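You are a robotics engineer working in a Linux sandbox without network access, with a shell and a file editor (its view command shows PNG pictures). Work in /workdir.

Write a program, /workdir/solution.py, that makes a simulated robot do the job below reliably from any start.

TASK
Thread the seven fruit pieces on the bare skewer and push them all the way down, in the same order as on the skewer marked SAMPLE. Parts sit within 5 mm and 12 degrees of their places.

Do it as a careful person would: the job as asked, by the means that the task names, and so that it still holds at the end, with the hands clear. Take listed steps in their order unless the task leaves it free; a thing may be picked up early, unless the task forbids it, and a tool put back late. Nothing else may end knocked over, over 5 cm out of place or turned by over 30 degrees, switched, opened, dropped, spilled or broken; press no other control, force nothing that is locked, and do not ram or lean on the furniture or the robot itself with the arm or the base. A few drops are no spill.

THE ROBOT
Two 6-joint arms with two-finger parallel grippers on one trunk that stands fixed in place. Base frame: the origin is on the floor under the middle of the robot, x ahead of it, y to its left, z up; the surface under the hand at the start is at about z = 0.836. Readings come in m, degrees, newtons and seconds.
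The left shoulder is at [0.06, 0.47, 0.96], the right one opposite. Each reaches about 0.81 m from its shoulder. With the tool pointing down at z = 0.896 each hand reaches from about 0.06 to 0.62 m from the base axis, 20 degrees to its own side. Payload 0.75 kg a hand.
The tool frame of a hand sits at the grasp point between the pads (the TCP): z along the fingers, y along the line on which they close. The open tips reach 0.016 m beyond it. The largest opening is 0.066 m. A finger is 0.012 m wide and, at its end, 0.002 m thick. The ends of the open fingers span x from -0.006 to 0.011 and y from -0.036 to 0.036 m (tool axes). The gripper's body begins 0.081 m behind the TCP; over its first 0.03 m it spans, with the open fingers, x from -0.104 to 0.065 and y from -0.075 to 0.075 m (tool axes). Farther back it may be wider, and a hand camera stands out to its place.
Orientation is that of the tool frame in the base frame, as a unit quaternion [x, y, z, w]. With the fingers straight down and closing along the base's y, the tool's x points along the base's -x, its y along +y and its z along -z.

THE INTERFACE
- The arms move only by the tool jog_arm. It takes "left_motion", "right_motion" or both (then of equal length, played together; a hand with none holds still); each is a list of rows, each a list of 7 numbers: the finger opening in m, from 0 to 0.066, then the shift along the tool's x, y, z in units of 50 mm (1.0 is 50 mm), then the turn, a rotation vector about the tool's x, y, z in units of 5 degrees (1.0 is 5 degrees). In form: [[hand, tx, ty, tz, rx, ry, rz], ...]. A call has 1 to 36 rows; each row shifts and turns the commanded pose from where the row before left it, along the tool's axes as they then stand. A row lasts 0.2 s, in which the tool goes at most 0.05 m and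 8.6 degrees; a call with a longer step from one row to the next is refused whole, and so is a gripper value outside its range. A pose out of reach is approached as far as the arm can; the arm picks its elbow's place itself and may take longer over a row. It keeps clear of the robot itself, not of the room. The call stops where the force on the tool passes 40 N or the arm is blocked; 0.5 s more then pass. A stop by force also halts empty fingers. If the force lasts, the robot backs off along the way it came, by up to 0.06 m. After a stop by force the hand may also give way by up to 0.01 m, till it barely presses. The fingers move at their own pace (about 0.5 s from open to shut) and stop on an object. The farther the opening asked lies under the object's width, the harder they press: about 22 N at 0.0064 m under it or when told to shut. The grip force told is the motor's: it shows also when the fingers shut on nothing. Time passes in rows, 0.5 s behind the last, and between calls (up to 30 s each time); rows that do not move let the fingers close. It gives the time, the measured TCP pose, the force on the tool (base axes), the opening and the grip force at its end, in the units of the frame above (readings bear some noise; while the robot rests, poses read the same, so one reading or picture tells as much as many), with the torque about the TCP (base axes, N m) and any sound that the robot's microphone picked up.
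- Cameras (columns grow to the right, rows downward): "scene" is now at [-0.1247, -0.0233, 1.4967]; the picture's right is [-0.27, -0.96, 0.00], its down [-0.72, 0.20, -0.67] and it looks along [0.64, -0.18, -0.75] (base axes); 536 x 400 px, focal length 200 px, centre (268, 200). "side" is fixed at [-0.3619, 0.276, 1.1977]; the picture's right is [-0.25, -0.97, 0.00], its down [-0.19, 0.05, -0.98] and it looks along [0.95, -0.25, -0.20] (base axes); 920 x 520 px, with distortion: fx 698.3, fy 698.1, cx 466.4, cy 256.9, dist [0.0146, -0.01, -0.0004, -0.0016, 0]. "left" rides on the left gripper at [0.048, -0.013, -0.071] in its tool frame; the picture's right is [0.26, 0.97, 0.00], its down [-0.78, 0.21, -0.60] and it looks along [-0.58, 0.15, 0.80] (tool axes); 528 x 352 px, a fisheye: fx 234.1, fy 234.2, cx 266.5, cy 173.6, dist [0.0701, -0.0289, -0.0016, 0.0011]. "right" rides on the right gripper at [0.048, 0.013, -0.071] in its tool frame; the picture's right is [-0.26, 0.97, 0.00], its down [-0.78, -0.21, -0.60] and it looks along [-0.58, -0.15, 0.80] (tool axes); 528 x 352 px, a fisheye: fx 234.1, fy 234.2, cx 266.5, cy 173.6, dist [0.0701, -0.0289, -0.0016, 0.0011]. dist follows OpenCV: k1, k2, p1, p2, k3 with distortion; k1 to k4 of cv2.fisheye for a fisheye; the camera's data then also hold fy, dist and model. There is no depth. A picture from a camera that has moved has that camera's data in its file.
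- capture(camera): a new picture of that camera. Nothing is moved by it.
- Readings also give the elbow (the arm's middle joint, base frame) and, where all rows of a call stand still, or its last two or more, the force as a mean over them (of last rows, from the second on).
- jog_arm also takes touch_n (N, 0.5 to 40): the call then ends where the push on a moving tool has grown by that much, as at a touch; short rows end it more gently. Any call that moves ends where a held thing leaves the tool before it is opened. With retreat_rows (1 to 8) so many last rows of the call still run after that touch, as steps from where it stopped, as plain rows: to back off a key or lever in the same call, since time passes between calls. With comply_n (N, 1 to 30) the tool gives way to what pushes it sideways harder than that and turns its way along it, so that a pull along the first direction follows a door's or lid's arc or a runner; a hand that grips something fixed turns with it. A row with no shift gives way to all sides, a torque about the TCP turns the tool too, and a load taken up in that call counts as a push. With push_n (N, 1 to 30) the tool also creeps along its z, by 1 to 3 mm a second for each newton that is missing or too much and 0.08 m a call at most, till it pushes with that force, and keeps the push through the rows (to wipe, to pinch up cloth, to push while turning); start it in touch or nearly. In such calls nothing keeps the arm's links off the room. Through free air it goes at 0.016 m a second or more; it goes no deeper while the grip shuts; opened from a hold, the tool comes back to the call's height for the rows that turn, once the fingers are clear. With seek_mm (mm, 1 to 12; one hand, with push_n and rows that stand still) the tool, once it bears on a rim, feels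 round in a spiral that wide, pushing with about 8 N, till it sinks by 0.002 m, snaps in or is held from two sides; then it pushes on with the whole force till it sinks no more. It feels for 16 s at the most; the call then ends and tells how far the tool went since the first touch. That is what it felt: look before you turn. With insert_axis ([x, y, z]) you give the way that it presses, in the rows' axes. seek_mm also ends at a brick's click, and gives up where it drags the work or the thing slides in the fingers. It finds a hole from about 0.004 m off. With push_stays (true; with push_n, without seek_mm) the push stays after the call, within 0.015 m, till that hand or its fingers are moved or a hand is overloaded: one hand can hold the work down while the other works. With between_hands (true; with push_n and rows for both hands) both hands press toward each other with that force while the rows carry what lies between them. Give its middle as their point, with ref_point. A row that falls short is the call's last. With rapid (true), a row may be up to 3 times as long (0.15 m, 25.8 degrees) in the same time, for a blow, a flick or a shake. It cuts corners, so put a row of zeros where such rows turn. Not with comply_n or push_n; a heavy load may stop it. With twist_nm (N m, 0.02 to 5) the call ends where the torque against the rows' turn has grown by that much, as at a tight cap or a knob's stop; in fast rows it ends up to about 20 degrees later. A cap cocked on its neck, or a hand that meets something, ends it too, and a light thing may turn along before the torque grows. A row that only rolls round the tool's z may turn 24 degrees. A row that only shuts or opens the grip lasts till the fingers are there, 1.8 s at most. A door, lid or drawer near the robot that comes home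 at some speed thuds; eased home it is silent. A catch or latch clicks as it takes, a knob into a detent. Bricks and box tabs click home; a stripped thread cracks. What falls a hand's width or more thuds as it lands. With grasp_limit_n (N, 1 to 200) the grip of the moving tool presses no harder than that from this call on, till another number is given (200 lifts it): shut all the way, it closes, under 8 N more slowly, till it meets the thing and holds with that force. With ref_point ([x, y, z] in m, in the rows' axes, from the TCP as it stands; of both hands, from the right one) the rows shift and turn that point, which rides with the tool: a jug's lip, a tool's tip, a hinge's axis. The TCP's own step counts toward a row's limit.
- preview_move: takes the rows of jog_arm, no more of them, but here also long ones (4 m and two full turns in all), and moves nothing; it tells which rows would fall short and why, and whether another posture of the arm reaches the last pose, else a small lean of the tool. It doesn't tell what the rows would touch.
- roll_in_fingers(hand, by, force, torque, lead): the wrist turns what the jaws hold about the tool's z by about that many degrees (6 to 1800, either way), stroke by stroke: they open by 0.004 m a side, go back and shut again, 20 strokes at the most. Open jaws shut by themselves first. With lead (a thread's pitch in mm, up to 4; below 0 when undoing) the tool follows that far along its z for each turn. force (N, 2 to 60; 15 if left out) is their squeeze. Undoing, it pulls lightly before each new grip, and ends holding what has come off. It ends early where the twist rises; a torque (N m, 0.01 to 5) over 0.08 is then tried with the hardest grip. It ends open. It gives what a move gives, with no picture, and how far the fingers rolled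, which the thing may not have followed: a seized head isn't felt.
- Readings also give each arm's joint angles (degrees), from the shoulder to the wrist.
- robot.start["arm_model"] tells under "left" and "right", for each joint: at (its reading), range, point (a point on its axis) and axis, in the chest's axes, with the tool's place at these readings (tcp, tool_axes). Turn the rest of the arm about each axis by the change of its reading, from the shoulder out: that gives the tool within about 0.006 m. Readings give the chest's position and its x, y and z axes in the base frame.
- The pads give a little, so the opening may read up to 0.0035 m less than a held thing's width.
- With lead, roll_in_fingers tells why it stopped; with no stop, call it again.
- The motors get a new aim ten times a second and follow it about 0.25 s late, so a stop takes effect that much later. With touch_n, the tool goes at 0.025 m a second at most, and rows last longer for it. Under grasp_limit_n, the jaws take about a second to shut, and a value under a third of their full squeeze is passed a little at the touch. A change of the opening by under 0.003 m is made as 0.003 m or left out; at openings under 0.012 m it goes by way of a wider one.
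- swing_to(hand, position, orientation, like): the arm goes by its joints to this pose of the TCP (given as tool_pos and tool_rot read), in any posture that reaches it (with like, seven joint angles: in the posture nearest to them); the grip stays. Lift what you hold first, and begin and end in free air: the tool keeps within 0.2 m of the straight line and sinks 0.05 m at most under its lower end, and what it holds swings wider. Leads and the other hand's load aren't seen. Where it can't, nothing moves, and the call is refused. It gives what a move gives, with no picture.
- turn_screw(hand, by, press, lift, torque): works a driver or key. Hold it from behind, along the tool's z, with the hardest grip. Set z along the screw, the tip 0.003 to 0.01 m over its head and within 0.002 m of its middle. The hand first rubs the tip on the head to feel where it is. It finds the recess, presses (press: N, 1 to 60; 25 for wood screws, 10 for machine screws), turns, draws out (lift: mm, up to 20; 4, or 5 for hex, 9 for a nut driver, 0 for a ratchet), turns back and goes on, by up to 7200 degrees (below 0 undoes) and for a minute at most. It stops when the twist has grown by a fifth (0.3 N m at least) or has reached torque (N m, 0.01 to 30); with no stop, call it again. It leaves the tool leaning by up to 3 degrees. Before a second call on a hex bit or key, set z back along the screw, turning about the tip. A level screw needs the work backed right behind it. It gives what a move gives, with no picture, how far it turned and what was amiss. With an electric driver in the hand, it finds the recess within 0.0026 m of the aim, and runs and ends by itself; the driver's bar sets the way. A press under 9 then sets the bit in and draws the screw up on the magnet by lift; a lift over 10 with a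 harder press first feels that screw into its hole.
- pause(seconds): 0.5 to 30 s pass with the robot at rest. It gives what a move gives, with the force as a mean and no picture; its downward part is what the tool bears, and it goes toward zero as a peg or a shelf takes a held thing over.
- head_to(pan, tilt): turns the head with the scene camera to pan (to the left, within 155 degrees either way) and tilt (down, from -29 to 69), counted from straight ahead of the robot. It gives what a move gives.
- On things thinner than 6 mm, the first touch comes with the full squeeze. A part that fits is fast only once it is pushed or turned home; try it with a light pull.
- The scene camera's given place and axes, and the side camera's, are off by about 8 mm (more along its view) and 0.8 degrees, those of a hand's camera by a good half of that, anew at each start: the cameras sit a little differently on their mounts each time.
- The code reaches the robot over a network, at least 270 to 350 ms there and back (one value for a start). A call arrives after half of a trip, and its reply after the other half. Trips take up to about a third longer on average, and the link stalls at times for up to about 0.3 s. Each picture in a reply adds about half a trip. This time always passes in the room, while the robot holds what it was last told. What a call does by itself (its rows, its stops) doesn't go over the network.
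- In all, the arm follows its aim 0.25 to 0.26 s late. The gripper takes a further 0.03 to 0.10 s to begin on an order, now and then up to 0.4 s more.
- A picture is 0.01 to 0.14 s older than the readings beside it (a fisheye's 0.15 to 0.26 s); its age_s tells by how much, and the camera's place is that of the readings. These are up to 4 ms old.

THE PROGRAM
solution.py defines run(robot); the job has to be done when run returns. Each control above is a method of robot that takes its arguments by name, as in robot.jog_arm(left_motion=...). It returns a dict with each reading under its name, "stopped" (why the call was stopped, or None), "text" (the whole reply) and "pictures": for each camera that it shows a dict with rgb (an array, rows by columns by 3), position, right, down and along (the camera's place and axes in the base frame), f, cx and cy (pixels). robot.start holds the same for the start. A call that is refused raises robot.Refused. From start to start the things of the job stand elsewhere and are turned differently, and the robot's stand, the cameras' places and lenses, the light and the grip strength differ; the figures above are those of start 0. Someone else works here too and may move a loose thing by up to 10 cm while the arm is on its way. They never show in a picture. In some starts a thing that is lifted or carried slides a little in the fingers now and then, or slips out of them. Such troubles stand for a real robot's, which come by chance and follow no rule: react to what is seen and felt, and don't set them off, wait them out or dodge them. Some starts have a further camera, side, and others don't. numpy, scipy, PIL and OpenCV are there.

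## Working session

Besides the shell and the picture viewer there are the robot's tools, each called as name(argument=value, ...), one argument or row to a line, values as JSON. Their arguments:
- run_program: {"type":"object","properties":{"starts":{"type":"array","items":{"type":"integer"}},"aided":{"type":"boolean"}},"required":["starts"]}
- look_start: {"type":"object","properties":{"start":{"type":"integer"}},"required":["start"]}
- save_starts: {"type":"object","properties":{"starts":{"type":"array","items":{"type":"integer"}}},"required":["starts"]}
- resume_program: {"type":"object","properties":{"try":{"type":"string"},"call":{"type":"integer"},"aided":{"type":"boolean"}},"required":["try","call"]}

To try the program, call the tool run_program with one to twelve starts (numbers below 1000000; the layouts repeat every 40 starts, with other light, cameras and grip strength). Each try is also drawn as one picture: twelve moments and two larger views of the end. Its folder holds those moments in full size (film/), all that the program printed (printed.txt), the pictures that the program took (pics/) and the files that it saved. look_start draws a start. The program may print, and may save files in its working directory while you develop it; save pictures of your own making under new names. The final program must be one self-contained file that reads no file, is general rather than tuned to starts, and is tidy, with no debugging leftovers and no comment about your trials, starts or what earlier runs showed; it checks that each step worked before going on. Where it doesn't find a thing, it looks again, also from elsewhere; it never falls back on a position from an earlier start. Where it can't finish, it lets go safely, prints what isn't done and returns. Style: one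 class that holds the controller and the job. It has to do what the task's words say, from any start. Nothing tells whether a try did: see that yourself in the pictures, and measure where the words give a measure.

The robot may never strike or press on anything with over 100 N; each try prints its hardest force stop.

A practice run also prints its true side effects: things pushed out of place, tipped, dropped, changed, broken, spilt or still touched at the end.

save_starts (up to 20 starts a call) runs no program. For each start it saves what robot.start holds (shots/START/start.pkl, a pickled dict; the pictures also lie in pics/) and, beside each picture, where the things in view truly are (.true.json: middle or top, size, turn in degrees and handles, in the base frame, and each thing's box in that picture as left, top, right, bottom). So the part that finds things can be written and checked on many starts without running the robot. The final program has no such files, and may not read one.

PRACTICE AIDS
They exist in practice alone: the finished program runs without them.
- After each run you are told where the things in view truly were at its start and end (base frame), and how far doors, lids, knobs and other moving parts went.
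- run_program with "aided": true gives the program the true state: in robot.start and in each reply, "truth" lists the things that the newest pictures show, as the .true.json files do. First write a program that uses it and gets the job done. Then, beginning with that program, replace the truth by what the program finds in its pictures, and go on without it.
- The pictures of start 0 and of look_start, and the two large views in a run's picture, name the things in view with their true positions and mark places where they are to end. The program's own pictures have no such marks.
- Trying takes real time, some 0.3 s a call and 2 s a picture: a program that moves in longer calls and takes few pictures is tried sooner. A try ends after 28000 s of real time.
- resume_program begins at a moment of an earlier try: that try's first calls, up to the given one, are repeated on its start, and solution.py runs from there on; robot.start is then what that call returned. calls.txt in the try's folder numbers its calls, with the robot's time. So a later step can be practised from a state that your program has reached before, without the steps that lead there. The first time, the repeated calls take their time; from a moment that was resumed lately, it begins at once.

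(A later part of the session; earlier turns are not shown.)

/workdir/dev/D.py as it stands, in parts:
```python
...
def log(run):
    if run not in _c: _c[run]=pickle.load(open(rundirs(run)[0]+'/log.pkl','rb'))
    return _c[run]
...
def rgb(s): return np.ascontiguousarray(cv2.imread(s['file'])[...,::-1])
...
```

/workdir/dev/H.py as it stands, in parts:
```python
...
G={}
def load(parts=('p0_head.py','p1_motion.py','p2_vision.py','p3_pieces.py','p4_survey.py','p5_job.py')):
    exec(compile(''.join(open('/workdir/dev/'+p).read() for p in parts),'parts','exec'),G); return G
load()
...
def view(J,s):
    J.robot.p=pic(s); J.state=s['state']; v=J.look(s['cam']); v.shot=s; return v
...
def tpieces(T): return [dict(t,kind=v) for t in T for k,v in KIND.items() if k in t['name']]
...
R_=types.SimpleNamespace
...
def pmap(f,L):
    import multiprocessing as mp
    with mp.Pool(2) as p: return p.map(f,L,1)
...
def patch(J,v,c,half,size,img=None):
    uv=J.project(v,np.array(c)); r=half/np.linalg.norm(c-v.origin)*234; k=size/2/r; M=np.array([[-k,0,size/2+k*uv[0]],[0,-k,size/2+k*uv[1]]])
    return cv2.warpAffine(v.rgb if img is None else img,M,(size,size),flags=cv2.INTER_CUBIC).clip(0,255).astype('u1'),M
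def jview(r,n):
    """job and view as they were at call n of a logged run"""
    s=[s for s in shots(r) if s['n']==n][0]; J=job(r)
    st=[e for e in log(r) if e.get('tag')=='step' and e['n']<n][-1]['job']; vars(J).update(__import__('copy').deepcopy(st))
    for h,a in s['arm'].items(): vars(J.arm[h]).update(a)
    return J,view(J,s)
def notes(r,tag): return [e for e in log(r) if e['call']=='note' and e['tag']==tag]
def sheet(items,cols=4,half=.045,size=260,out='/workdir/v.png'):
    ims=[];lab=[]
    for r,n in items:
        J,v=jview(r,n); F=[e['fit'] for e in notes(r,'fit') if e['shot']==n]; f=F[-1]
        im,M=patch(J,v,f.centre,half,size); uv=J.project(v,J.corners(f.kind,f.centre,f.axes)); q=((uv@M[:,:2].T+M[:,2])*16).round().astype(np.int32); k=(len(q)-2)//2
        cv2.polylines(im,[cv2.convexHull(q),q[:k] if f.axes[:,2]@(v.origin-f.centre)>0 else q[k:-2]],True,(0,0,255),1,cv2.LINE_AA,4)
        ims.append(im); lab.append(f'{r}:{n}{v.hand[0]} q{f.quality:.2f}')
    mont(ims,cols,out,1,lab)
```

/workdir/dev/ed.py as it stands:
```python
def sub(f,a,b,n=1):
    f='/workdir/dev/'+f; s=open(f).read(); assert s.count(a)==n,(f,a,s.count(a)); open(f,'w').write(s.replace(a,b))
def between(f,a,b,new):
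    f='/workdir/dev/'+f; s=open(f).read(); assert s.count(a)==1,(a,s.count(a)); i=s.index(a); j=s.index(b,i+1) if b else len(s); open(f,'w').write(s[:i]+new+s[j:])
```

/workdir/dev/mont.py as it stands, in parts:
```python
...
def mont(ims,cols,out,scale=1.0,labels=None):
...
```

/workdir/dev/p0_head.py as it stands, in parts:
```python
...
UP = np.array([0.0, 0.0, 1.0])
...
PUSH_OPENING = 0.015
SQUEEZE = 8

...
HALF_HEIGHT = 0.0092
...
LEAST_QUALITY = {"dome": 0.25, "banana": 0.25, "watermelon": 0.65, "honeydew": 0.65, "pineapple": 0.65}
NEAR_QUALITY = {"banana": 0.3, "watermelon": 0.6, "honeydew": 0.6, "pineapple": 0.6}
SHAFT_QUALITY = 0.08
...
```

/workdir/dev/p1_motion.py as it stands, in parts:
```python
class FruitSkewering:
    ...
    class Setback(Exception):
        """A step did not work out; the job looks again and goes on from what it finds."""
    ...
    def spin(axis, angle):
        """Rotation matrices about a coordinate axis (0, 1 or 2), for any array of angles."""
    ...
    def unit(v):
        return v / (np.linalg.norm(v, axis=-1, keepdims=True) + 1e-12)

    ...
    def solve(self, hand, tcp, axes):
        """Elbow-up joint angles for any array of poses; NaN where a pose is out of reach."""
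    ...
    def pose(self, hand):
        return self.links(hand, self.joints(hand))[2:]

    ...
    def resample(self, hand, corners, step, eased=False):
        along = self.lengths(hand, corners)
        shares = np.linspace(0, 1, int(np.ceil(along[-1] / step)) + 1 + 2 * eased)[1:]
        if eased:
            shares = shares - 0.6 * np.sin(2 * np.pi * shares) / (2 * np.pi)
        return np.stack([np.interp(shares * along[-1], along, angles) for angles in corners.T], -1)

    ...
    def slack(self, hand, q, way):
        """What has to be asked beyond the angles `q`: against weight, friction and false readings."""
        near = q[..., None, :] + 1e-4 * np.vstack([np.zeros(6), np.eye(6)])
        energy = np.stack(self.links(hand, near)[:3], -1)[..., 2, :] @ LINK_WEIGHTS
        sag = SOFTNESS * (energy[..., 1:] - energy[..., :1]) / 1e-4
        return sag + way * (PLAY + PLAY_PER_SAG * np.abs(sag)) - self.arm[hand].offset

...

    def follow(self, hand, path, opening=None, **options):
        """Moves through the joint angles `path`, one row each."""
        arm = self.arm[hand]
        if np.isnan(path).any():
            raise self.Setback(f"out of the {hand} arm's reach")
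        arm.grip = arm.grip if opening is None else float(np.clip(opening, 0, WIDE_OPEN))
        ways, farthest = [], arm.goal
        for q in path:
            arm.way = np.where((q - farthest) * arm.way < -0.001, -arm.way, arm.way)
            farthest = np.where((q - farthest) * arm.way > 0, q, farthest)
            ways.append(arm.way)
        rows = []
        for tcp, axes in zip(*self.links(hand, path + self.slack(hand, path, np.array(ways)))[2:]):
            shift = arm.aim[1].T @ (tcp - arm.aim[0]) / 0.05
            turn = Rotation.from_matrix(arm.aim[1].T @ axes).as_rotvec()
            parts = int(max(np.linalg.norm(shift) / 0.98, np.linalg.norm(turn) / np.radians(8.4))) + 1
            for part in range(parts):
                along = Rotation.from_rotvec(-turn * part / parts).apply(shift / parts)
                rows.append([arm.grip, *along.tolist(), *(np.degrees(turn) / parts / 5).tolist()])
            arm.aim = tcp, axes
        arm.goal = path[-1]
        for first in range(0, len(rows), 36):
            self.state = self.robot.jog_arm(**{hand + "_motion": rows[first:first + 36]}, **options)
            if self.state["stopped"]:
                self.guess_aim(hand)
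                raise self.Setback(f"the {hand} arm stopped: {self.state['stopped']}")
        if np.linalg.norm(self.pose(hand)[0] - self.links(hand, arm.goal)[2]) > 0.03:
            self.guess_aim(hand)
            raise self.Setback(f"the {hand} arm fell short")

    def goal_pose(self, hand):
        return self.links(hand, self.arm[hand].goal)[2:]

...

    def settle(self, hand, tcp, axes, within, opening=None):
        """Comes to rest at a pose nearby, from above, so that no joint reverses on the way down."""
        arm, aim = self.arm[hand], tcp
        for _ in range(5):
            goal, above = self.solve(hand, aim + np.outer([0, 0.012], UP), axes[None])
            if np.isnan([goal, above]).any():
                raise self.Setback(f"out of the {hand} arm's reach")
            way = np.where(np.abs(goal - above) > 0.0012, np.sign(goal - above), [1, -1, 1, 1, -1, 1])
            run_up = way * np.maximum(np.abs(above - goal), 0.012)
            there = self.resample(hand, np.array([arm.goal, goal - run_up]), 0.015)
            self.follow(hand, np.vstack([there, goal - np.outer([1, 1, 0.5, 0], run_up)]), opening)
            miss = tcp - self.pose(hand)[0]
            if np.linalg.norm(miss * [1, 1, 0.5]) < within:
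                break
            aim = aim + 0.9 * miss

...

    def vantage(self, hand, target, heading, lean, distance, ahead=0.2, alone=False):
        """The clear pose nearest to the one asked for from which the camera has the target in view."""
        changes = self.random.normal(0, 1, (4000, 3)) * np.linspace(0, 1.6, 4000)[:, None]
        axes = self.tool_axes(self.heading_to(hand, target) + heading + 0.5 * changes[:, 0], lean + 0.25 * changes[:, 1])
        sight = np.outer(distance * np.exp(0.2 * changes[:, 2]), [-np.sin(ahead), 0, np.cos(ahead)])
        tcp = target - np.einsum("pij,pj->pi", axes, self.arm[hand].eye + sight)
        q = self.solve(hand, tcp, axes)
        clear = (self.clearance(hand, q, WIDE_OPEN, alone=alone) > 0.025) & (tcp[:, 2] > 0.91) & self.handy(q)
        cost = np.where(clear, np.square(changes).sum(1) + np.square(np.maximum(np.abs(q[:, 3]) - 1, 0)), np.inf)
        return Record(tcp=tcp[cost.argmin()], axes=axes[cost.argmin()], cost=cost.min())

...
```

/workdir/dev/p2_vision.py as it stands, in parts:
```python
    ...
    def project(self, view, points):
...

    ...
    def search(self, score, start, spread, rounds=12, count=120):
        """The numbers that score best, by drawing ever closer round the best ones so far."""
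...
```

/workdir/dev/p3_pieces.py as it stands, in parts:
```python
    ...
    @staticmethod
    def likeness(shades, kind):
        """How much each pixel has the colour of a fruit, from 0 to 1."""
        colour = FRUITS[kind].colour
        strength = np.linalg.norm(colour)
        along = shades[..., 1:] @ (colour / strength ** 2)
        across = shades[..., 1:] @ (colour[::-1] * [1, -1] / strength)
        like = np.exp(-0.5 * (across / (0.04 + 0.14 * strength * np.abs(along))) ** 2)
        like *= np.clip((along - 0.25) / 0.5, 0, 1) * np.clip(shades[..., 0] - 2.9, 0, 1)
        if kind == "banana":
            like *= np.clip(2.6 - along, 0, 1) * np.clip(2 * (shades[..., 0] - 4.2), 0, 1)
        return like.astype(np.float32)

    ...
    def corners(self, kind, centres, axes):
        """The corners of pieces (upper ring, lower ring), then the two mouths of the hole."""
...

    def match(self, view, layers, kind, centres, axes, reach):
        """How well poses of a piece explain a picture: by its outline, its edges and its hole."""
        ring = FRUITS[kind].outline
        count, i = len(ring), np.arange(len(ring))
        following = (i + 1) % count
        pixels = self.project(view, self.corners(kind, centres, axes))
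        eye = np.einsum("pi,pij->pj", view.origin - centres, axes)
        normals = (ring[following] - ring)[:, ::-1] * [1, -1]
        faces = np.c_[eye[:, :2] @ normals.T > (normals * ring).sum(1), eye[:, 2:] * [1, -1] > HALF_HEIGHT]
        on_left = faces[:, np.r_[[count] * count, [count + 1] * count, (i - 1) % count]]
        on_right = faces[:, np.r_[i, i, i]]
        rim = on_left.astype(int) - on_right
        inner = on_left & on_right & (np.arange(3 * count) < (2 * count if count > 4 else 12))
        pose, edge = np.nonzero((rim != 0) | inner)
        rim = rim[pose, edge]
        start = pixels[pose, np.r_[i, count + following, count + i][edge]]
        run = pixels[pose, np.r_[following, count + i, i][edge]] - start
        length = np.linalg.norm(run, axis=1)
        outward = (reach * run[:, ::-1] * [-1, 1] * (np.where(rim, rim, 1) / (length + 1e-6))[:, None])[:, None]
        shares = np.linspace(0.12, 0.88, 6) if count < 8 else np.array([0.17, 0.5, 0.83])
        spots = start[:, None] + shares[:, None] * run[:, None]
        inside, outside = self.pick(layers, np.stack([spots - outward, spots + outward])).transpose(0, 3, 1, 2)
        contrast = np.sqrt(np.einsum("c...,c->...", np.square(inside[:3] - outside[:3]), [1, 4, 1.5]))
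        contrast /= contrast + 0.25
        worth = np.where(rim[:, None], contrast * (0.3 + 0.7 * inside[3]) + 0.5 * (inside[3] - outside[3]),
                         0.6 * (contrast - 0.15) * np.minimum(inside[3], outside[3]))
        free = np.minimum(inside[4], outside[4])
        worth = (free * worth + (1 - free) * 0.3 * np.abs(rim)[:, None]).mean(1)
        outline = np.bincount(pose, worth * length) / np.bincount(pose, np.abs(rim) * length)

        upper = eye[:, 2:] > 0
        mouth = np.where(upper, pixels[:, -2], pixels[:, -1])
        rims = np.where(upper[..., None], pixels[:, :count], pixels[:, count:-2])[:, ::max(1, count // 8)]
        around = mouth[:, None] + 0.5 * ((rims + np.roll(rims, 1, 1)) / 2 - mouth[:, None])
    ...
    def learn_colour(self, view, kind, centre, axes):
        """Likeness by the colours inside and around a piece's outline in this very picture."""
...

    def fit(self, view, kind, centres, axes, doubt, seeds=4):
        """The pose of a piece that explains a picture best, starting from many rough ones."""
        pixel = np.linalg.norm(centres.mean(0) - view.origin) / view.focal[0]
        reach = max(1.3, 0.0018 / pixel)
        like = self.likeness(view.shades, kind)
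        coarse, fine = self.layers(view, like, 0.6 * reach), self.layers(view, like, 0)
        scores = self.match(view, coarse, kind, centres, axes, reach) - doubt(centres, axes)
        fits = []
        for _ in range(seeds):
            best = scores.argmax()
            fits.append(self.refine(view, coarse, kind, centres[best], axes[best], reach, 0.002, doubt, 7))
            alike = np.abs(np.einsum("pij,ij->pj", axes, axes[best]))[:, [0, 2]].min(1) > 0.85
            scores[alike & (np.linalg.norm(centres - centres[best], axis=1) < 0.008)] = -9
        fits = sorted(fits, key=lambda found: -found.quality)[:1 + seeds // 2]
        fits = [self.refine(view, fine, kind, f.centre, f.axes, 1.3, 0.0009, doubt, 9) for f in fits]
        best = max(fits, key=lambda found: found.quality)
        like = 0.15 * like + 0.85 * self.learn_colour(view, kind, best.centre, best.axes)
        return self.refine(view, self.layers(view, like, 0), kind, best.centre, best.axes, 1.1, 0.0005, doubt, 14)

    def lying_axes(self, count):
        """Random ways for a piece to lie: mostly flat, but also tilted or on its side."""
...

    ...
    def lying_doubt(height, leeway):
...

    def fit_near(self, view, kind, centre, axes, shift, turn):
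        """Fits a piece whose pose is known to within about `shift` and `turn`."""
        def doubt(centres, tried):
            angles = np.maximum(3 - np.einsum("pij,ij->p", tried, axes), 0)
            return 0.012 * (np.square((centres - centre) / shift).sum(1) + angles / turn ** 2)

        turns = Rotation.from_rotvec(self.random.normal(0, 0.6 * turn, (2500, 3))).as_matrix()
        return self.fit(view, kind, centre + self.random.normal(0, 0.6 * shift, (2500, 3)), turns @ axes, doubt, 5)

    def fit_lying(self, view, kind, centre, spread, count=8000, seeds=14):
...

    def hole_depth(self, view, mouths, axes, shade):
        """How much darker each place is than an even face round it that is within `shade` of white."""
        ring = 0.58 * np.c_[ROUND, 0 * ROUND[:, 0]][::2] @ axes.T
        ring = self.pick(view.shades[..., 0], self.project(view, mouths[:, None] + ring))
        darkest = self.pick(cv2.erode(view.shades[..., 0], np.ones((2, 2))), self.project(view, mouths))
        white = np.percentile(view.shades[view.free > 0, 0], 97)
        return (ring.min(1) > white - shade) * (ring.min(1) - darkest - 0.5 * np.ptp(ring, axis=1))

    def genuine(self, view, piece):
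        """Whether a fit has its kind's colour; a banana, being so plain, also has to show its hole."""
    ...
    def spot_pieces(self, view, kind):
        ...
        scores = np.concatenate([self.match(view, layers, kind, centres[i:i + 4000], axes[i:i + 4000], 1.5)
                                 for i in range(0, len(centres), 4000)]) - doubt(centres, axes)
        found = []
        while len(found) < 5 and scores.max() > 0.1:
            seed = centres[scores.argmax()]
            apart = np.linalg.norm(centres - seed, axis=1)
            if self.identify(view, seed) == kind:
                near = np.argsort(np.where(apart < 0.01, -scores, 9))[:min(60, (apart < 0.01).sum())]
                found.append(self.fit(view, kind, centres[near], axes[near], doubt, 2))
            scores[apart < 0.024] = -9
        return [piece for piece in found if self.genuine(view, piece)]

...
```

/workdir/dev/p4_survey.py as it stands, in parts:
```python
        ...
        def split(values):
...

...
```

```bash
cd /workdir/dev; cat > t_n.py <<'EOF'
"""refit all near views of logged runs, from a truth-based tilt and the logged place"""
from H import *
def items(rs):
    out=[]
    for r in rs:
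        for e in notes(r,'fit'):
            if e['who'] in('approach','check_hold','see_held_piece','push_down'): out.append((r,e['shot'],e['who'],e['hand']))
    return out
def one(it):
    r,n,who,hand=it; J,v=jview(r,n); e=[e for e in notes(r,'fit') if e['shot']==n][-1]; f=e['fit']
    T=[t for t in tpieces(v.shot['truth']) if t['kind']==f.kind]
    if not T: return None
    t=min(T,key=lambda t:np.linalg.norm(np.array(t['centre'])-f.centre))
    if np.linalg.norm(np.array(t['centre'])-f.centre)>.02 or t['tilt']>6: return None
    yaw=np.arctan2(f.axes[1,0],f.axes[0,0]); ax=J.spin(2,yaw)
    if hand=='left' and who=='see_held_piece':
        dark=(v.rgb.max(2)<75)&(np.hypot(v.shades[...,1],v.shades[...,2])<.25); v.free*=1-cv2.dilate(dark.astype('u1'),np.ones((3,3),'u1'))
    g=J.fit_near(v,f.kind,f.centre,ax,.004,TURN)
    return (r,n,who+hand[0],f.kind,t['tilt'],np.degrees(np.arccos(abs(f.axes[2,2]))),np.degrees(np.arccos(abs(g.axes[2,2]))),f.quality,g.quality,g,(g.centre-t['centre'])*1000)
TURN=float(sys.argv[1])
R=[x for x in pmap(one,items(['19s0','19s20'])) if x]; pickle.dump(R,open('n.pkl','wb'))
for w in sorted({x[2] for x in R}):
    X=np.array([x[4:9] for x in R if x[2]==w]); print(w,len(X),'true',X[:,0].mean().round(1),'old',X[:,1].mean().round(1),(X[:,1]>8).sum(),'new',X[:,2].mean().round(1),(X[:,2]>8).sum(),'q',X[:,3].mean().round(2),X[:,4].mean().round(2),X[:,4].min().round(2))
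print([(x[0][2:],x[1],x[3][:2],round(x[6])) for x in R if x[6]>8])
EOF
time python3 t_n.py 0.2
python3 - <<'EOF'
import sys; sys.path.insert(0,'/workdir/dev')
from ed import *
between('p3_pieces.py',"        faces = np.c_[eye","        pose, edge = np.nonzero",'''        normals = self.unit(normals)
        facing = np.c_[eye[:, :2] @ normals.T - (normals * ring).sum(1), eye[:, 2:] * [1, -1] - HALF_HEIGHT]
        facing *= 0.02 * view.focal[0] / np.square(eye).sum(1, keepdims=True)
        on_left = facing[:, np.r_[[count] * count, [count + 1] * count, (i - 1) % count]]
        on_right = facing[:, np.r_[i, i, i]]
        rim = (on_left > 0).astype(int) - (on_right > 0)
        inner = np.clip(np.minimum(on_left, on_right) / (2.5 * reach) - 0.3, 0, 1)
        inner *= np.arange(3 * count) < (2 * count if count > 5 else 3 * count)
''')
sub('p3_pieces.py',"np.nonzero((rim != 0) | inner)","np.nonzero((rim != 0) | (inner > 0))")
sub('p3_pieces.py',"0.6 * (contrast - 0.15) * np.minimum(inside[3], outside[3]))","0.6 * (contrast - 0.15) * np.minimum(inside[3], outside[3]) * inner[pose, edge, None])")
EOF
python3 t_n.py 0.2
```

```text
approachl 2 true 0.0 old 1.8 0 new 1.9 0 q 1.23 1.23 1.21
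approachr 25 true 0.1 old 5.4 8 new 5.7 10 q 0.93 0.93 0.37
check_holdl 2 true 0.0 old 3.7 0 new 3.7 0 q 1.02 1.03 0.95
check_holdr 58 true 2.1 old 3.6 3 new 3.3 2 q 0.87 0.88 0.57
push_downr 14 true 1.9 old 1.8 0 new 1.8 0 q 1.06 1.08 0.77
see_held_piecel 39 true 2.6 old 4.0 2 new 8.6 17 q 0.72 0.75 0.52
[('s0', 146, 'wa', 13), ('s0', 182, 'ba', 16), ('s0', 189, 'ba', 16), ('s0', 194, 'ba', 16), ('s0', 197, 'ba', 19), ('s0', 233, 'pi', 9), ('s0', 238, 'pi', 10), ('s0', 281, 'pi', 8), ('s0', 316, 'ho', 13), ('s0', 323, 'ho', 10), ('s0', 328, 'ho', 8), ('s0', 335, 'ho', 9), ('s0', 337, 'ho', 16), ('s0', 343, 'ho', 15), ('s0', 369, 'ho', 16), ('s0', 372, 'ho', 13), ('s0', 406, 'ho', 11), ('s0', 452, 'wa', 9), ('s0', 459, 'wa', 9), ('s0', 466, 'wa', 8), ('s0', 488, 'wa', 14), ('s0', 558, 'pi', 16), ('s0', 559, 'pi', 14), ('s20', 87, 'pi', 20), ('s20', 94, 'pi', 18), ('s20', 100, 'pi', 18), ('s20', 106, 'pi', 12), ('s20', 152, 'wa', 8), ('s20', 196, 'ba', 8)]
approachl 2 true 0.0 old 1.8 0 new 2.1 0 q 1.23 1.22 1.18
approachr 25 true 0.1 old 5.4 8 new 4.6 6 q 0.93 0.94 0.35
check_holdl 2 true 0.0 old 3.7 0 new 3.8 0 q 1.02 1.02 0.95
check_holdr 58 true 2.1 old 3.6 3 new 3.8 9 q 0.87 0.87 0.58
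push_downr 14 true 1.9 old 1.8 0 new 1.9 0 q 1.06 1.09 0.78
see_held_piecel 39 true 2.6 old 4.0 2 new 7.8 14 q 0.72 0.74 0.52
[('s0', 69, 'pi', 9), ('s0', 80, 'pi', 10), ('s0', 146, 'wa', 13), ('s0', 182, 'ba', 14), ('s0', 189, 'ba', 13), ('s0', 194, 'ba', 12), ('s0', 197, 'ba', 17), ('s0', 233, 'pi', 9), ('s0', 241, 'pi', 10), ('s0', 277, 'pi', 9), ('s0', 281, 'pi', 8), ('s0', 316, 'ho', 11), ('s0', 335, 'ho', 10), ('s0', 337, 'ho', 12), ('s0', 343, 'ho', 16), ('s0', 372, 'ho', 14), ('s0', 451, 'wa', 11), ('s0', 458, 'wa', 10), ('s0', 459, 'wa', 8), ('s0', 465, 'wa', 9), ('s0', 487, 'wa', 9), ('s0', 488, 'wa', 16), ('s0', 490, 'wa', 12), ('s0', 558, 'pi', 17), ('s20', 87, 'pi', 20), ('s20', 94, 'pi', 17), ('s20', 100, 'pi', 18), ('s20', 106, 'pi', 12), ('s20', 196, 'ba', 8)]
real	0m12.649s
user	0m20.658s
sys	0m1.472s
```

```bash
cd /workdir/dev; cat > t_n2.py <<'EOF'
from H import *
R=pickle.load(open('n.pkl','rb')); want=[tuple(a.split(':')) for a in sys.argv[1:]]
ims=[];lab=[]
for r,n in want:
    x=[x for x in R if x[0]=='19s'+r and x[1]==int(n)][0]; J,v=jview(x[0],x[1]); f=x[9]
    im,M=patch(J,v,f.centre,.035,260); uv=J.project(v,J.corners(f.kind,f.centre,f.axes)); q=((uv@M[:,:2].T+M[:,2])*16).round().astype(np.int32); k=(len(q)-2)//2
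    cv2.polylines(im,[cv2.convexHull(q),q[:k] if f.axes[:,2]@(v.origin-f.centre)>0 else q[k:-2]],True,(0,0,255),1,cv2.LINE_AA,4)
    for p in q[-2:]: cv2.circle(im,tuple(p),30,(255,0,0),-1,cv2.LINE_AA,4)
    ims.append(im); lab.append(f'{r}:{n} q{f.quality:.2f} t{x[6]:.0f}/{x[4]}')
mont(ims,4,'/workdir/v.png',1,lab)
EOF
python3 t_n2.py 0:69 0:146 0:189 0:488 20:87 20:100 0:120 0:399 0:451 0:372 20:190 20:196
```

```text
(no output)
```

View /workdir/v.png

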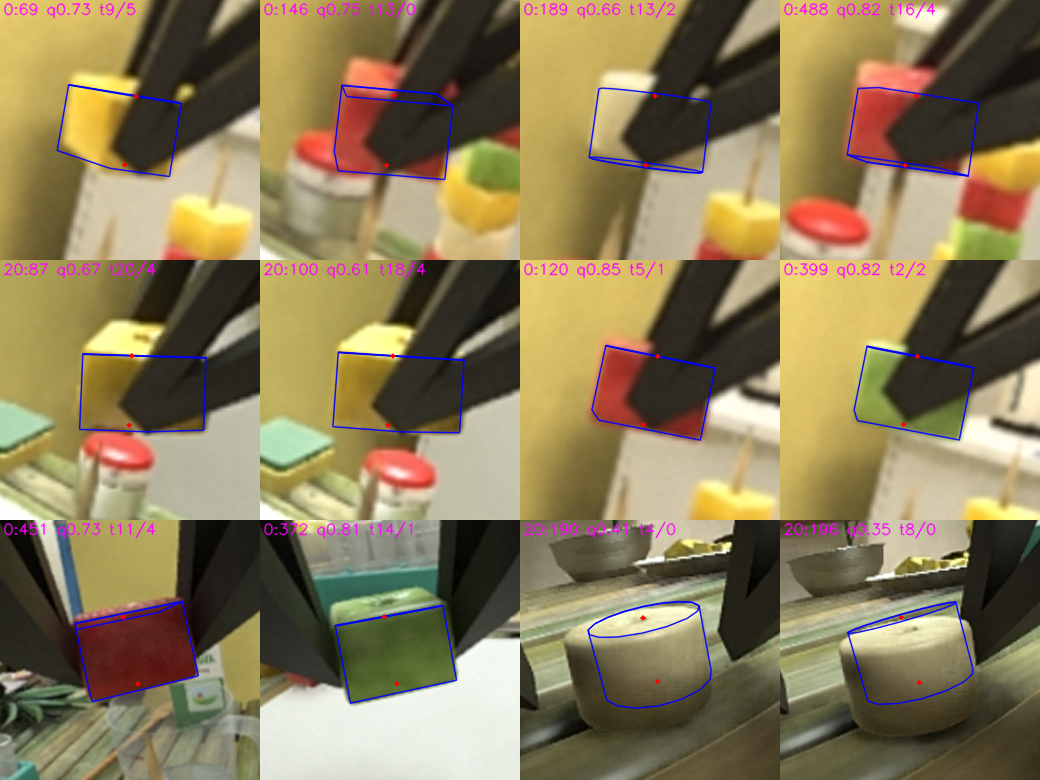

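```bash
cd /workdir/dev; python3 - <<'EOF'
import sys; sys.path.insert(0,'/workdir/dev')
from ed import *
sub('p3_pieces.py',"(2 * count if count > 5 else 3 * count)","(2 * count if count > 4 else 3 * count)")
EOF
cat > t_n.py <<'EOF'
"""replay near views of logged runs with chained priors"""
from H import *
import H
def episodes(r):
    out=[]; cur=None
    for e in log(r):
        if e.get('tag')=='fit':
            if e['who']=='examine': cur=[('x',e)]; out.append(cur)
            elif cur is not None and e['who']!='push_down': cur.append((e['who'],e))
        elif e['call']=='jog_arm' and e['stack'][1:3]==['set_fingers','pick_up'] and cur is not None: cur.append(('close',e))
    return [(r,c) for c in out if len(c)>1]
def one(it):
    r,ep=it; out=[]; p=ep[0][1]['fit']; held=None; disp=np.zeros(3)
    for who,e in ep[1:]:
        if who=='close':
            h='left' if 'left_motion' in e['args'] else 'right'; J.state=e['r']; tcp,tool=J.pose(h); held=R_(centre=(p.centre-tcp)@tool*[1,0,1],axes=tool.T@p.axes); first=True; continue
        J,v=jview(r,e['shot'])
        if who=='approach': g=p=J.fit_near(v,p.kind,p.centre,p.axes,*A)
        elif who=='check_hold':
            g=p=J.fit_near(v,p.kind,v.tcp+v.tool@held.centre,v.tool@held.axes,*(B if first else C)); first=False; held=R_(centre=(g.centre-v.tcp)@v.tool,axes=v.tool.T@g.axes)
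        else:
            dark=(v.rgb.max(2)<75)&(np.hypot(v.shades[...,1],v.shades[...,2])<.25); v.free*=1-cv2.dilate(dark.astype('u1'),np.ones((3,3),'u1'))
            g=J.fit_near(v,p.kind,p.centre+disp,p.axes,*Dd); disp=g.centre-p.centre
        T=[t for t in tpieces(v.shot['truth']) if t['kind']==g.kind]
        if not T: continue
        t=min(T,key=lambda t:np.linalg.norm(np.array(t['centre'])-g.centre)); f=e['fit']
        if np.linalg.norm(np.array(t['centre'])-g.centre)>.02 or t['tilt']>6: continue
        out.append((r,e['shot'],who+e['hand'][0],g.kind,t['tilt'],np.degrees(np.arccos(abs(f.axes[2,2]))),np.degrees(np.arccos(abs(g.axes[2,2]))),f.quality,g.quality,g,(g.centre-t['centre'])*1000))
    return out
A,B,C,Dd=eval(sys.argv[1])
R=[x for o in pmap(one,[e for r in (sys.argv[2:] or ['19s0','19s20']) for e in episodes(r)]) for x in o]; pickle.dump(R,open('n.pkl','wb'))
for w in sorted({x[2] for x in R}):
    X=np.array([x[4:9] for x in R if x[2]==w]); E=np.array([x[10]-np.mean([y[10] for y in R if y[2]==w and y[0]==x[0]],0) for x in R if x[2]==w])
    if len(X)>3: print(w,len(X),'true',X[:,0].mean().round(1),'old',X[:,1].mean().round(1),(X[:,1]>8).sum(),'new',X[:,2].mean().round(1),(X[:,2]>8).sum(),'q',X[:,4].mean().round(2),X[:,4].min().round(2),'scatter',E.std(0).round(2))
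print([(x[0][2:],x[1],x[3][:2],round(x[6])) for x in R if x[6]>8])
EOF
python3 t_n.py "(.004,.2),(.004,.3),(.004,.15),(.005,.04)"; python3 t_n.py "(.002,.04),(.002,.06),(.002,.04),(.004,.03)"
python3 - <<'EOF'
import sys; sys.path.insert(0,'/workdir/dev')
from ed import *
sub('p3_pieces.py',"def fit(self, view, kind, centres, axes, doubt, seeds=4):","def fit(self, view, kind, centres, axes, doubt, seeds=4, like=None):")
sub('p3_pieces.py',"""        like = self.likeness(view.shades, kind)
        coarse,""","""        like = self.likeness(view.shades, kind) if like is None else like
        coarse,""")
sub('p3_pieces.py',"""        return self.fit(view, kind, centre + self.random.normal(0, 0.6 * shift, (2500, 3)), turns @ axes, doubt, 5)""",
"""        like = np.maximum(self.likeness(view.shades, kind), 0.9 * self.learn_colour(view, kind, centre, axes))
        return self.fit(view, kind, centre + self.random.normal(0, 0.6 * shift, (2500, 3)), turns @ axes, doubt, 5, like)""")
EOF
python3 t_n.py "(.004,.2),(.004,.3),(.004,.15),(.005,.04)"; python3 t_n.py "(.002,.04),(.002,.06),(.002,.04),(.004,.03)"
```

```text
approachr 25 true 0.1 old 5.4 8 new 5.9 7 q 0.93 0.37 scatter [2.04 3.5  1.83]
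check_holdr 58 true 2.1 old 3.6 3 new 4.6 11 q 0.87 0.58 scatter [2.22 1.07 1.4 ]
see_held_piecel 47 true 2.5 old 4.0 2 new 4.7 9 q 0.69 0.46 scatter [2.71 5.4  2.06]
[('s0', 241, 'pi', 10), ('s0', 277, 'pi', 10), ('s0', 278, 'pi', 8), ('s0', 280, 'pi', 16), ('s0', 281, 'pi', 16), ('s0', 316, 'ho', 12), ('s0', 328, 'ho', 10), ('s0', 335, 'ho', 19), ('s0', 337, 'ho', 24), ('s0', 343, 'ho', 24), ('s0', 369, 'ho', 17), ('s0', 372, 'ho', 16), ('s0', 458, 'wa', 11), ('s0', 459, 'wa', 9), ('s0', 465, 'wa', 14), ('s0', 466, 'wa', 11), ('s0', 472, 'wa', 14), ('s0', 473, 'wa', 11), ('s0', 479, 'wa', 13), ('s0', 480, 'wa', 11), ('s0', 484, 'wa', 13), ('s0', 485, 'wa', 10), ('s0', 487, 'wa', 21), ('s0', 488, 'wa', 19), ('s0', 490, 'wa', 19), ('s0', 491, 'wa', 20), ('s20', 196, 'ba', 9)]
approachr 25 true 0.1 old 5.4 8 new 1.9 0 q 0.87 0.23 scatter [3.23 2.98 1.32]
check_holdr 58 true 2.1 old 3.6 3 new 1.8 1 q 0.86 0.57 scatter [1.64 0.97 0.74]
see_held_piecel 47 true 2.5 old 4.0 2 new 2.2 0 q 0.71 0.46 scatter [2.24 4.08 1.79]
[('s0', 277, 'pi', 8)]
approachr 26 true 0.1 old 5.6 9 new 4.4 5 q 0.96 0.52 scatter [3.35 1.72 1.54]
check_holdr 58 true 2.1 old 3.6 3 new 2.6 3 q 0.9 0.59 scatter [1.89 0.83 1.02]
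see_held_piecel 46 true 2.5 old 4.0 2 new 3.3 1 q 0.75 0.51 scatter [2.86 5.79 1.6 ]
[('s0', 241, 'pi', 10), ('s0', 277, 'pi', 10), ('s0', 280, 'pi', 16), ('s0', 281, 'pi', 17), ('s0', 316, 'ho', 12), ('s0', 323, 'ho', 19), ('s0', 328, 'ho', 17), ('s0', 335, 'ho', 14), ('s0', 343, 'ho', 11)]
approachr 25 true 0.1 old 5.4 8 new 2.1 0 q 0.91 0.22 scatter [2.99 2.83 1.3 ]
check_holdr 58 true 2.1 old 3.6 3 new 1.8 0 q 0.89 0.58 scatter [1.27 0.79 0.77]
see_held_piecel 47 true 2.5 old 4.0 2 new 2.4 0 q 0.75 0.47 scatter [2.47 4.62 1.3 ]
[]
```

```bash
cd /workdir/dev; python3 - <<'EOF'
import sys; sys.path.insert(0,'/workdir/dev')
from ed import *
between('p3_pieces.py',"    def fit_near(","    def fit_lying(",'''    def fit_near(self, view, kind, centre, axes, shift, turn):
        """Fits a piece whose pose is known to within `shift` and `turn`, unless the picture clearly says no."""
        def doubt(centres, tried):
            angles = np.maximum(3 - np.einsum("pij,ij->p", tried, axes), 0)
            off = np.square((centres - centre) / shift).sum(1) + angles / turn ** 2
            return 0.012 * np.minimum(off, 12 + off / 12)

        changes = self.random.normal(0, 1, (3000, 6)) * self.random.choice([0.6, 2.2], (3000, 1))
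        turns = Rotation.from_rotvec(turn * changes[:, 3:]).as_matrix()
        like = np.maximum(self.likeness(view.shades, kind), 0.9 * self.learn_colour(view, kind, centre, axes))
        return self.fit(view, kind, centre + shift * changes[:, :3], turns @ axes, doubt, 5, like)

''')
EOF
python3 t_n.py "(.002,.04),(.002,.06),(.002,.04),(.004,.03)"
python3 -c "
from H import *
sheet([('19s20',n) for n in (43,46,48,51,171,175,180,185,187)]+[('19s0',n) for n in (164,166,310)],cols=4)
j=[e for e in notes('19s20','step')][1]['job']; print([(p.kind,p.centre,round(p.quality,2)) for p in j['pieces']])
"
```

```text
approachr 25 true 0.1 old 5.3 8 new 2.0 0 q 0.93 0.22 scatter [3.65 5.14 1.09]
check_holdr 58 true 2.1 old 3.6 3 new 1.6 0 q 0.89 0.58 scatter [1.37 0.89 0.84]
see_held_piecel 47 true 2.5 old 4.0 2 new 2.1 0 q 0.75 0.49 scatter [2.3  4.5  1.29]
[]
[('pineapple', array([ 0.469, -0.143,  0.855]), np.float64(0.27)), ('banana', array([ 0.42 , -0.073,  0.857]), np.float64(3.09)), ('pineapple', array([ 0.323, -0.133,  0.849]), np.float64(1.85)), ('watermelon', array([ 0.306, -0.   ,  0.85 ]), np.float64(9.12)), ('pineapple', array([0.513, 0.04 , 0.856]), np.float64(1.27)), ('honeydew', array([0.412, 0.059, 0.857]), np.float64(4.99)), ('watermelon', array([0.313, 0.091, 0.855]), np.float64(9.73))]
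```

View /workdir/v.png

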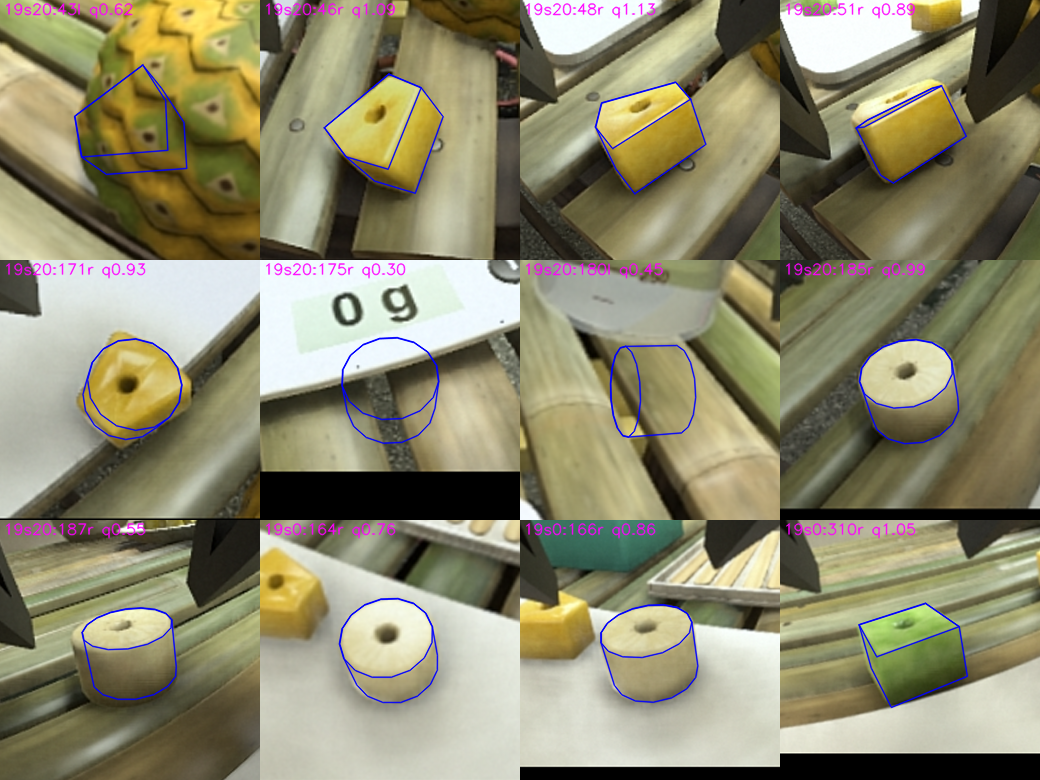

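```bash
cd /workdir/dev; python3 - <<'EOF'
import sys; sys.path.insert(0,'/workdir/dev')
from ed import *
# ---- motion
sub('p1_motion.py','''    def follow(self, hand, path, opening=None, **options):
        """Moves through the joint angles `path`, one row each."""''','''    def follow(self, hand, path, opening=None, urge=1, **options):
        """Moves through the joint angles `path`, one row each; `urge` scales what is added against friction."""''')
sub('p1_motion.py',"self.slack(hand, path, np.array(ways))","self.slack(hand, path, urge * np.array(ways))")
between('p1_motion.py',"    def settle(","    def vantage(",'''    def land(self, hand, tcp, axes):
        """Goes to a pose nearby from above, so that no joint has to reverse on the way further down."""
        goal, above = self.solve(hand, tcp + np.outer([0, 0.012], UP), axes[None])
        if np.isnan([goal, above]).any():
            raise self.Setback(f"out of the {hand} arm's reach")
        way = np.where(np.abs(goal - above) > 0.0012, np.sign(goal - above), [1, -1, 1, 1, -1, 1])
        run_up = way * np.maximum(np.abs(above - goal), 0.012)
        there = self.resample(hand, np.array([self.arm[hand].goal, goal - run_up]), 0.015)
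        self.follow(hand, np.vstack([there, goal - np.outer([1, 1, 0.5, 0], run_up)]))

    def settle(self, hand, tcp, axes):
        """Lands at a pose nearby, and again with a corrected aim while the readings show a miss."""
        for attempt in range(3):
            self.land(hand, tcp + self.goal_pose(hand)[0] - self.pose(hand)[0] if attempt else tcp, axes)
            if np.linalg.norm(tcp - self.pose(hand)[0]) < 0.0016:
                break

    def correct(self, hand, shift):
        tcp, axes = self.goal_pose(hand)
        self.land(hand, tcp + shift, axes)

    def set_fingers(self, hand, opening):
        still = np.tile(self.arm[hand].goal, (6 if opening == 0 else 3, 1))
        self.follow(hand, still, opening, urge=0, grasp_limit_n=SQUEEZE)
        return self.state[hand + "_grip_width"]

''')
sub('p0_head.py',"SQUEEZE = 8","SQUEEZE = 6")
sub('p0_head.py','NEAR_QUALITY = {"banana": 0.3,','NEAR_QUALITY = {"banana": 0.42,')
# ---- pieces
sub('p3_pieces.py','''    def likeness(shades, kind):
        """How much each pixel has the colour of a fruit, from 0 to 1."""''','''    def likeness(shades, kind, darkest=4.2):
        """How much each pixel has the colour of a fruit, from 0 to 1; a banana is lighter than `darkest`."""''')
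sub('p3_pieces.py',"np.clip(2 * (shades[..., 0] - 4.2), 0, 1)","np.clip((shades[..., 0] - darkest) / (4.7 - darkest), 0, 1)")
sub('p3_pieces.py',"def fit(self, view, kind, centres, axes, doubt, seeds=4, like=None):","def fit(self, view, kind, like, centres, axes, doubt, seeds):")
sub('p3_pieces.py',"        like = self.likeness(view.shades, kind) if like is None else like\n","")
sub('p3_pieces.py',"np.maximum(self.likeness(view.shades, kind), 0.9","np.maximum(self.likeness(view.shades, kind, 3.2), 0.9")
sub('p3_pieces.py',"self.fit(view, kind, centre + shift * changes[:, :3], turns @ axes, doubt, 5, like)","self.fit(view, kind, like, centre + shift * changes[:, :3], turns @ axes, doubt, 5)")
between('p3_pieces.py',"    def fit_lying(","    def hole_depth(",'''    def fit_lying(self, view, kind, centre, spread):
        """Fits a piece that lies about there, turned any way."""
        centres = centre + self.random.normal(0, 1, (8000, 3)) * [spread, spread, 0.003]
        return self.fit(view, kind, self.likeness(view.shades, kind, 3.2), centres, self.lying_axes(8000),
                        self.lying_doubt(centre[2], 0.007), 14)

''')
sub('p3_pieces.py',"self.fit(view, kind, centres[near], axes[near], doubt, 2)","self.fit(view, kind, like, centres[near], axes[near], doubt, 2)")
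EOF
python3 t_n.py "(.002,.04),(.002,.06),(.002,.04),(.004,.03)"
cat > t_x.py <<'EOF'
from H import *
def one(it):
    r,n=it; J,v=jview(r,n); f=[e['fit'] for e in notes(r,'fit') if e['shot']==n][-1]; T=[t for t in tpieces(v.shot['truth'])]
    c=f.centre*[1,1,0]+[0,0,.854]; g=J.fit_lying(v,f.kind,c,.005); return r,n,f,g,J.genuine(v,g)
its=[('19s20',n) for n in (171,175,180,185,187,190,196,202)]+[('19s0',n) for n in (164,166,169,310)]
ims=[];lab=[]
for r,n,f,g,ok in pmap(one,its):
    J,v=jview(r,n); im,M=patch(J,v,g.centre,.035,200); uv=J.project(v,J.corners(g.kind,g.centre,g.axes)); q=((uv@M[:,:2].T+M[:,2])*16).round().astype(np.int32); k=(len(q)-2)//2
    cv2.polylines(im,[cv2.convexHull(q),q[:k] if g.axes[:,2]@(v.origin-g.centre)>0 else q[k:-2]],True,(0,0,255),1,cv2.LINE_AA,4); ims.append(im); lab.append(f'{n} {f.quality:.2f}>{g.quality:.2f} {int(ok)}')
mont(ims,6,'/workdir/v.png',1,lab)
EOF
python3 t_x.py
```

```text
approachr 25 true 0.1 old 5.3 8 new 2.5 2 q 0.93 0.26 scatter [3.38 5.03 1.24]
check_holdr 58 true 2.1 old 3.6 3 new 1.6 0 q 0.89 0.58 scatter [1.37 0.89 0.84]
see_held_piecel 47 true 2.5 old 4.0 2 new 2.1 0 q 0.75 0.49 scatter [2.3  4.49 1.29]
[('s20', 196, 'ba', 10), ('s20', 202, 'ba', 11)]
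```

View /workdir/v.png

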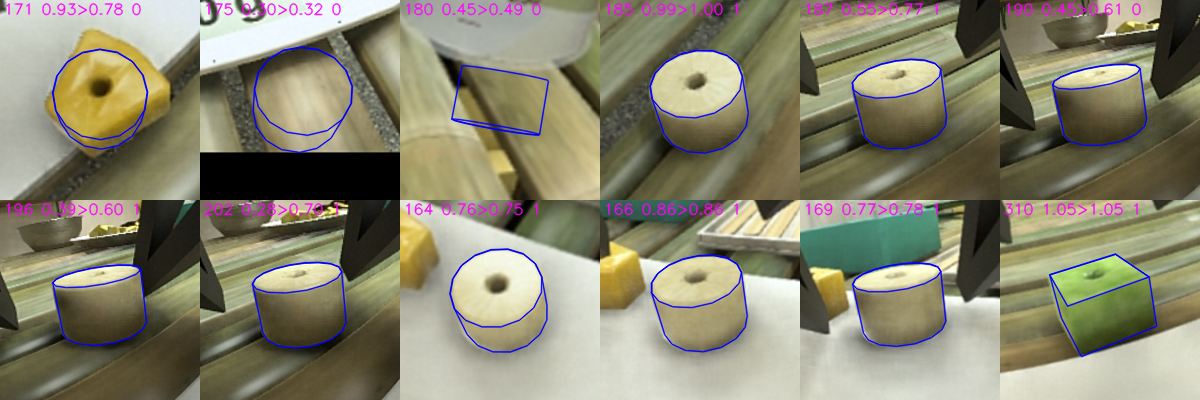

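```bash
cd /workdir/dev; python3 - <<'EOF'
import json,glob,re
for s in range(40):
    T={}
    for f in glob.glob(f'/workdir/shots/{s}/pics/*.true.json'):
        d=json.load(open(f)); d=d if isinstance(d,list) else d.get('things',d)
        for t in d:
            if re.search('wedge|cube|slice',t['name']): T[tuple(t['centre'])]=t
    o=[f"{t['name'][:4]}{t['tilt']}" for t in T.values() if t.get('tilt',0)>14]
    if o: print(s,len(T),o,end='; ')
EOF
```

```text
2 7 ['wate16', 'hone21']; 3 7 ['pine17', 'pine22']; 4 7 ['pine16', 'wate15', 'pine22']; 5 7 ['pine66']; 6 7 ['pine25']; 7 7 ['pine18', 'bana30']; 8 7 ['bana19', 'wate21']; 9 7 ['pine21', 'pine22', 'wate16']; 10 7 ['pine20']; 11 7 ['bana26', 'hone21', 'wate21']; 12 7 ['pine23']; 13 7 ['wate24', 'pine21']; 14 7 ['pine25', 'wate27']; 15 7 ['pine16', 'wate36', 'pine17']; 16 7 ['pine26', 'hone42']; 17 7 ['bana19']; 19 7 ['pine31', 'hone16', 'wate39']; 20 7 ['wate20', 'pine23']; 21 7 ['bana19', 'pine15', 'wate22']; 22 7 ['pine18']; 23 7 ['pine26', 'hone16']; 24 7 ['hone19', 'wate19', 'pine26']; 25 7 ['wate28', 'pine91']; 26 7 ['pine38', 'hone37', 'wate28', 'pine23']; 27 7 ['pine25', 'wate30']; 28 7 ['wate19', 'pine25']; 29 7 ['pine17']; 30 7 ['wate36']; 32 7 ['pine24', 'wate20', 'pine74']; 33 7 ['wate25', 'pine32', 'wate19', 'pine22']; 34 7 ['pine22', 'wate24']; 35 7 ['pine22']; 36 7 ['hone26', 'pine22']; 38 7 ['wate71', 'bana24', 'wate24', 'pine25']; 39 7 ['wate35', 'bana22', 'wate24']; 
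```

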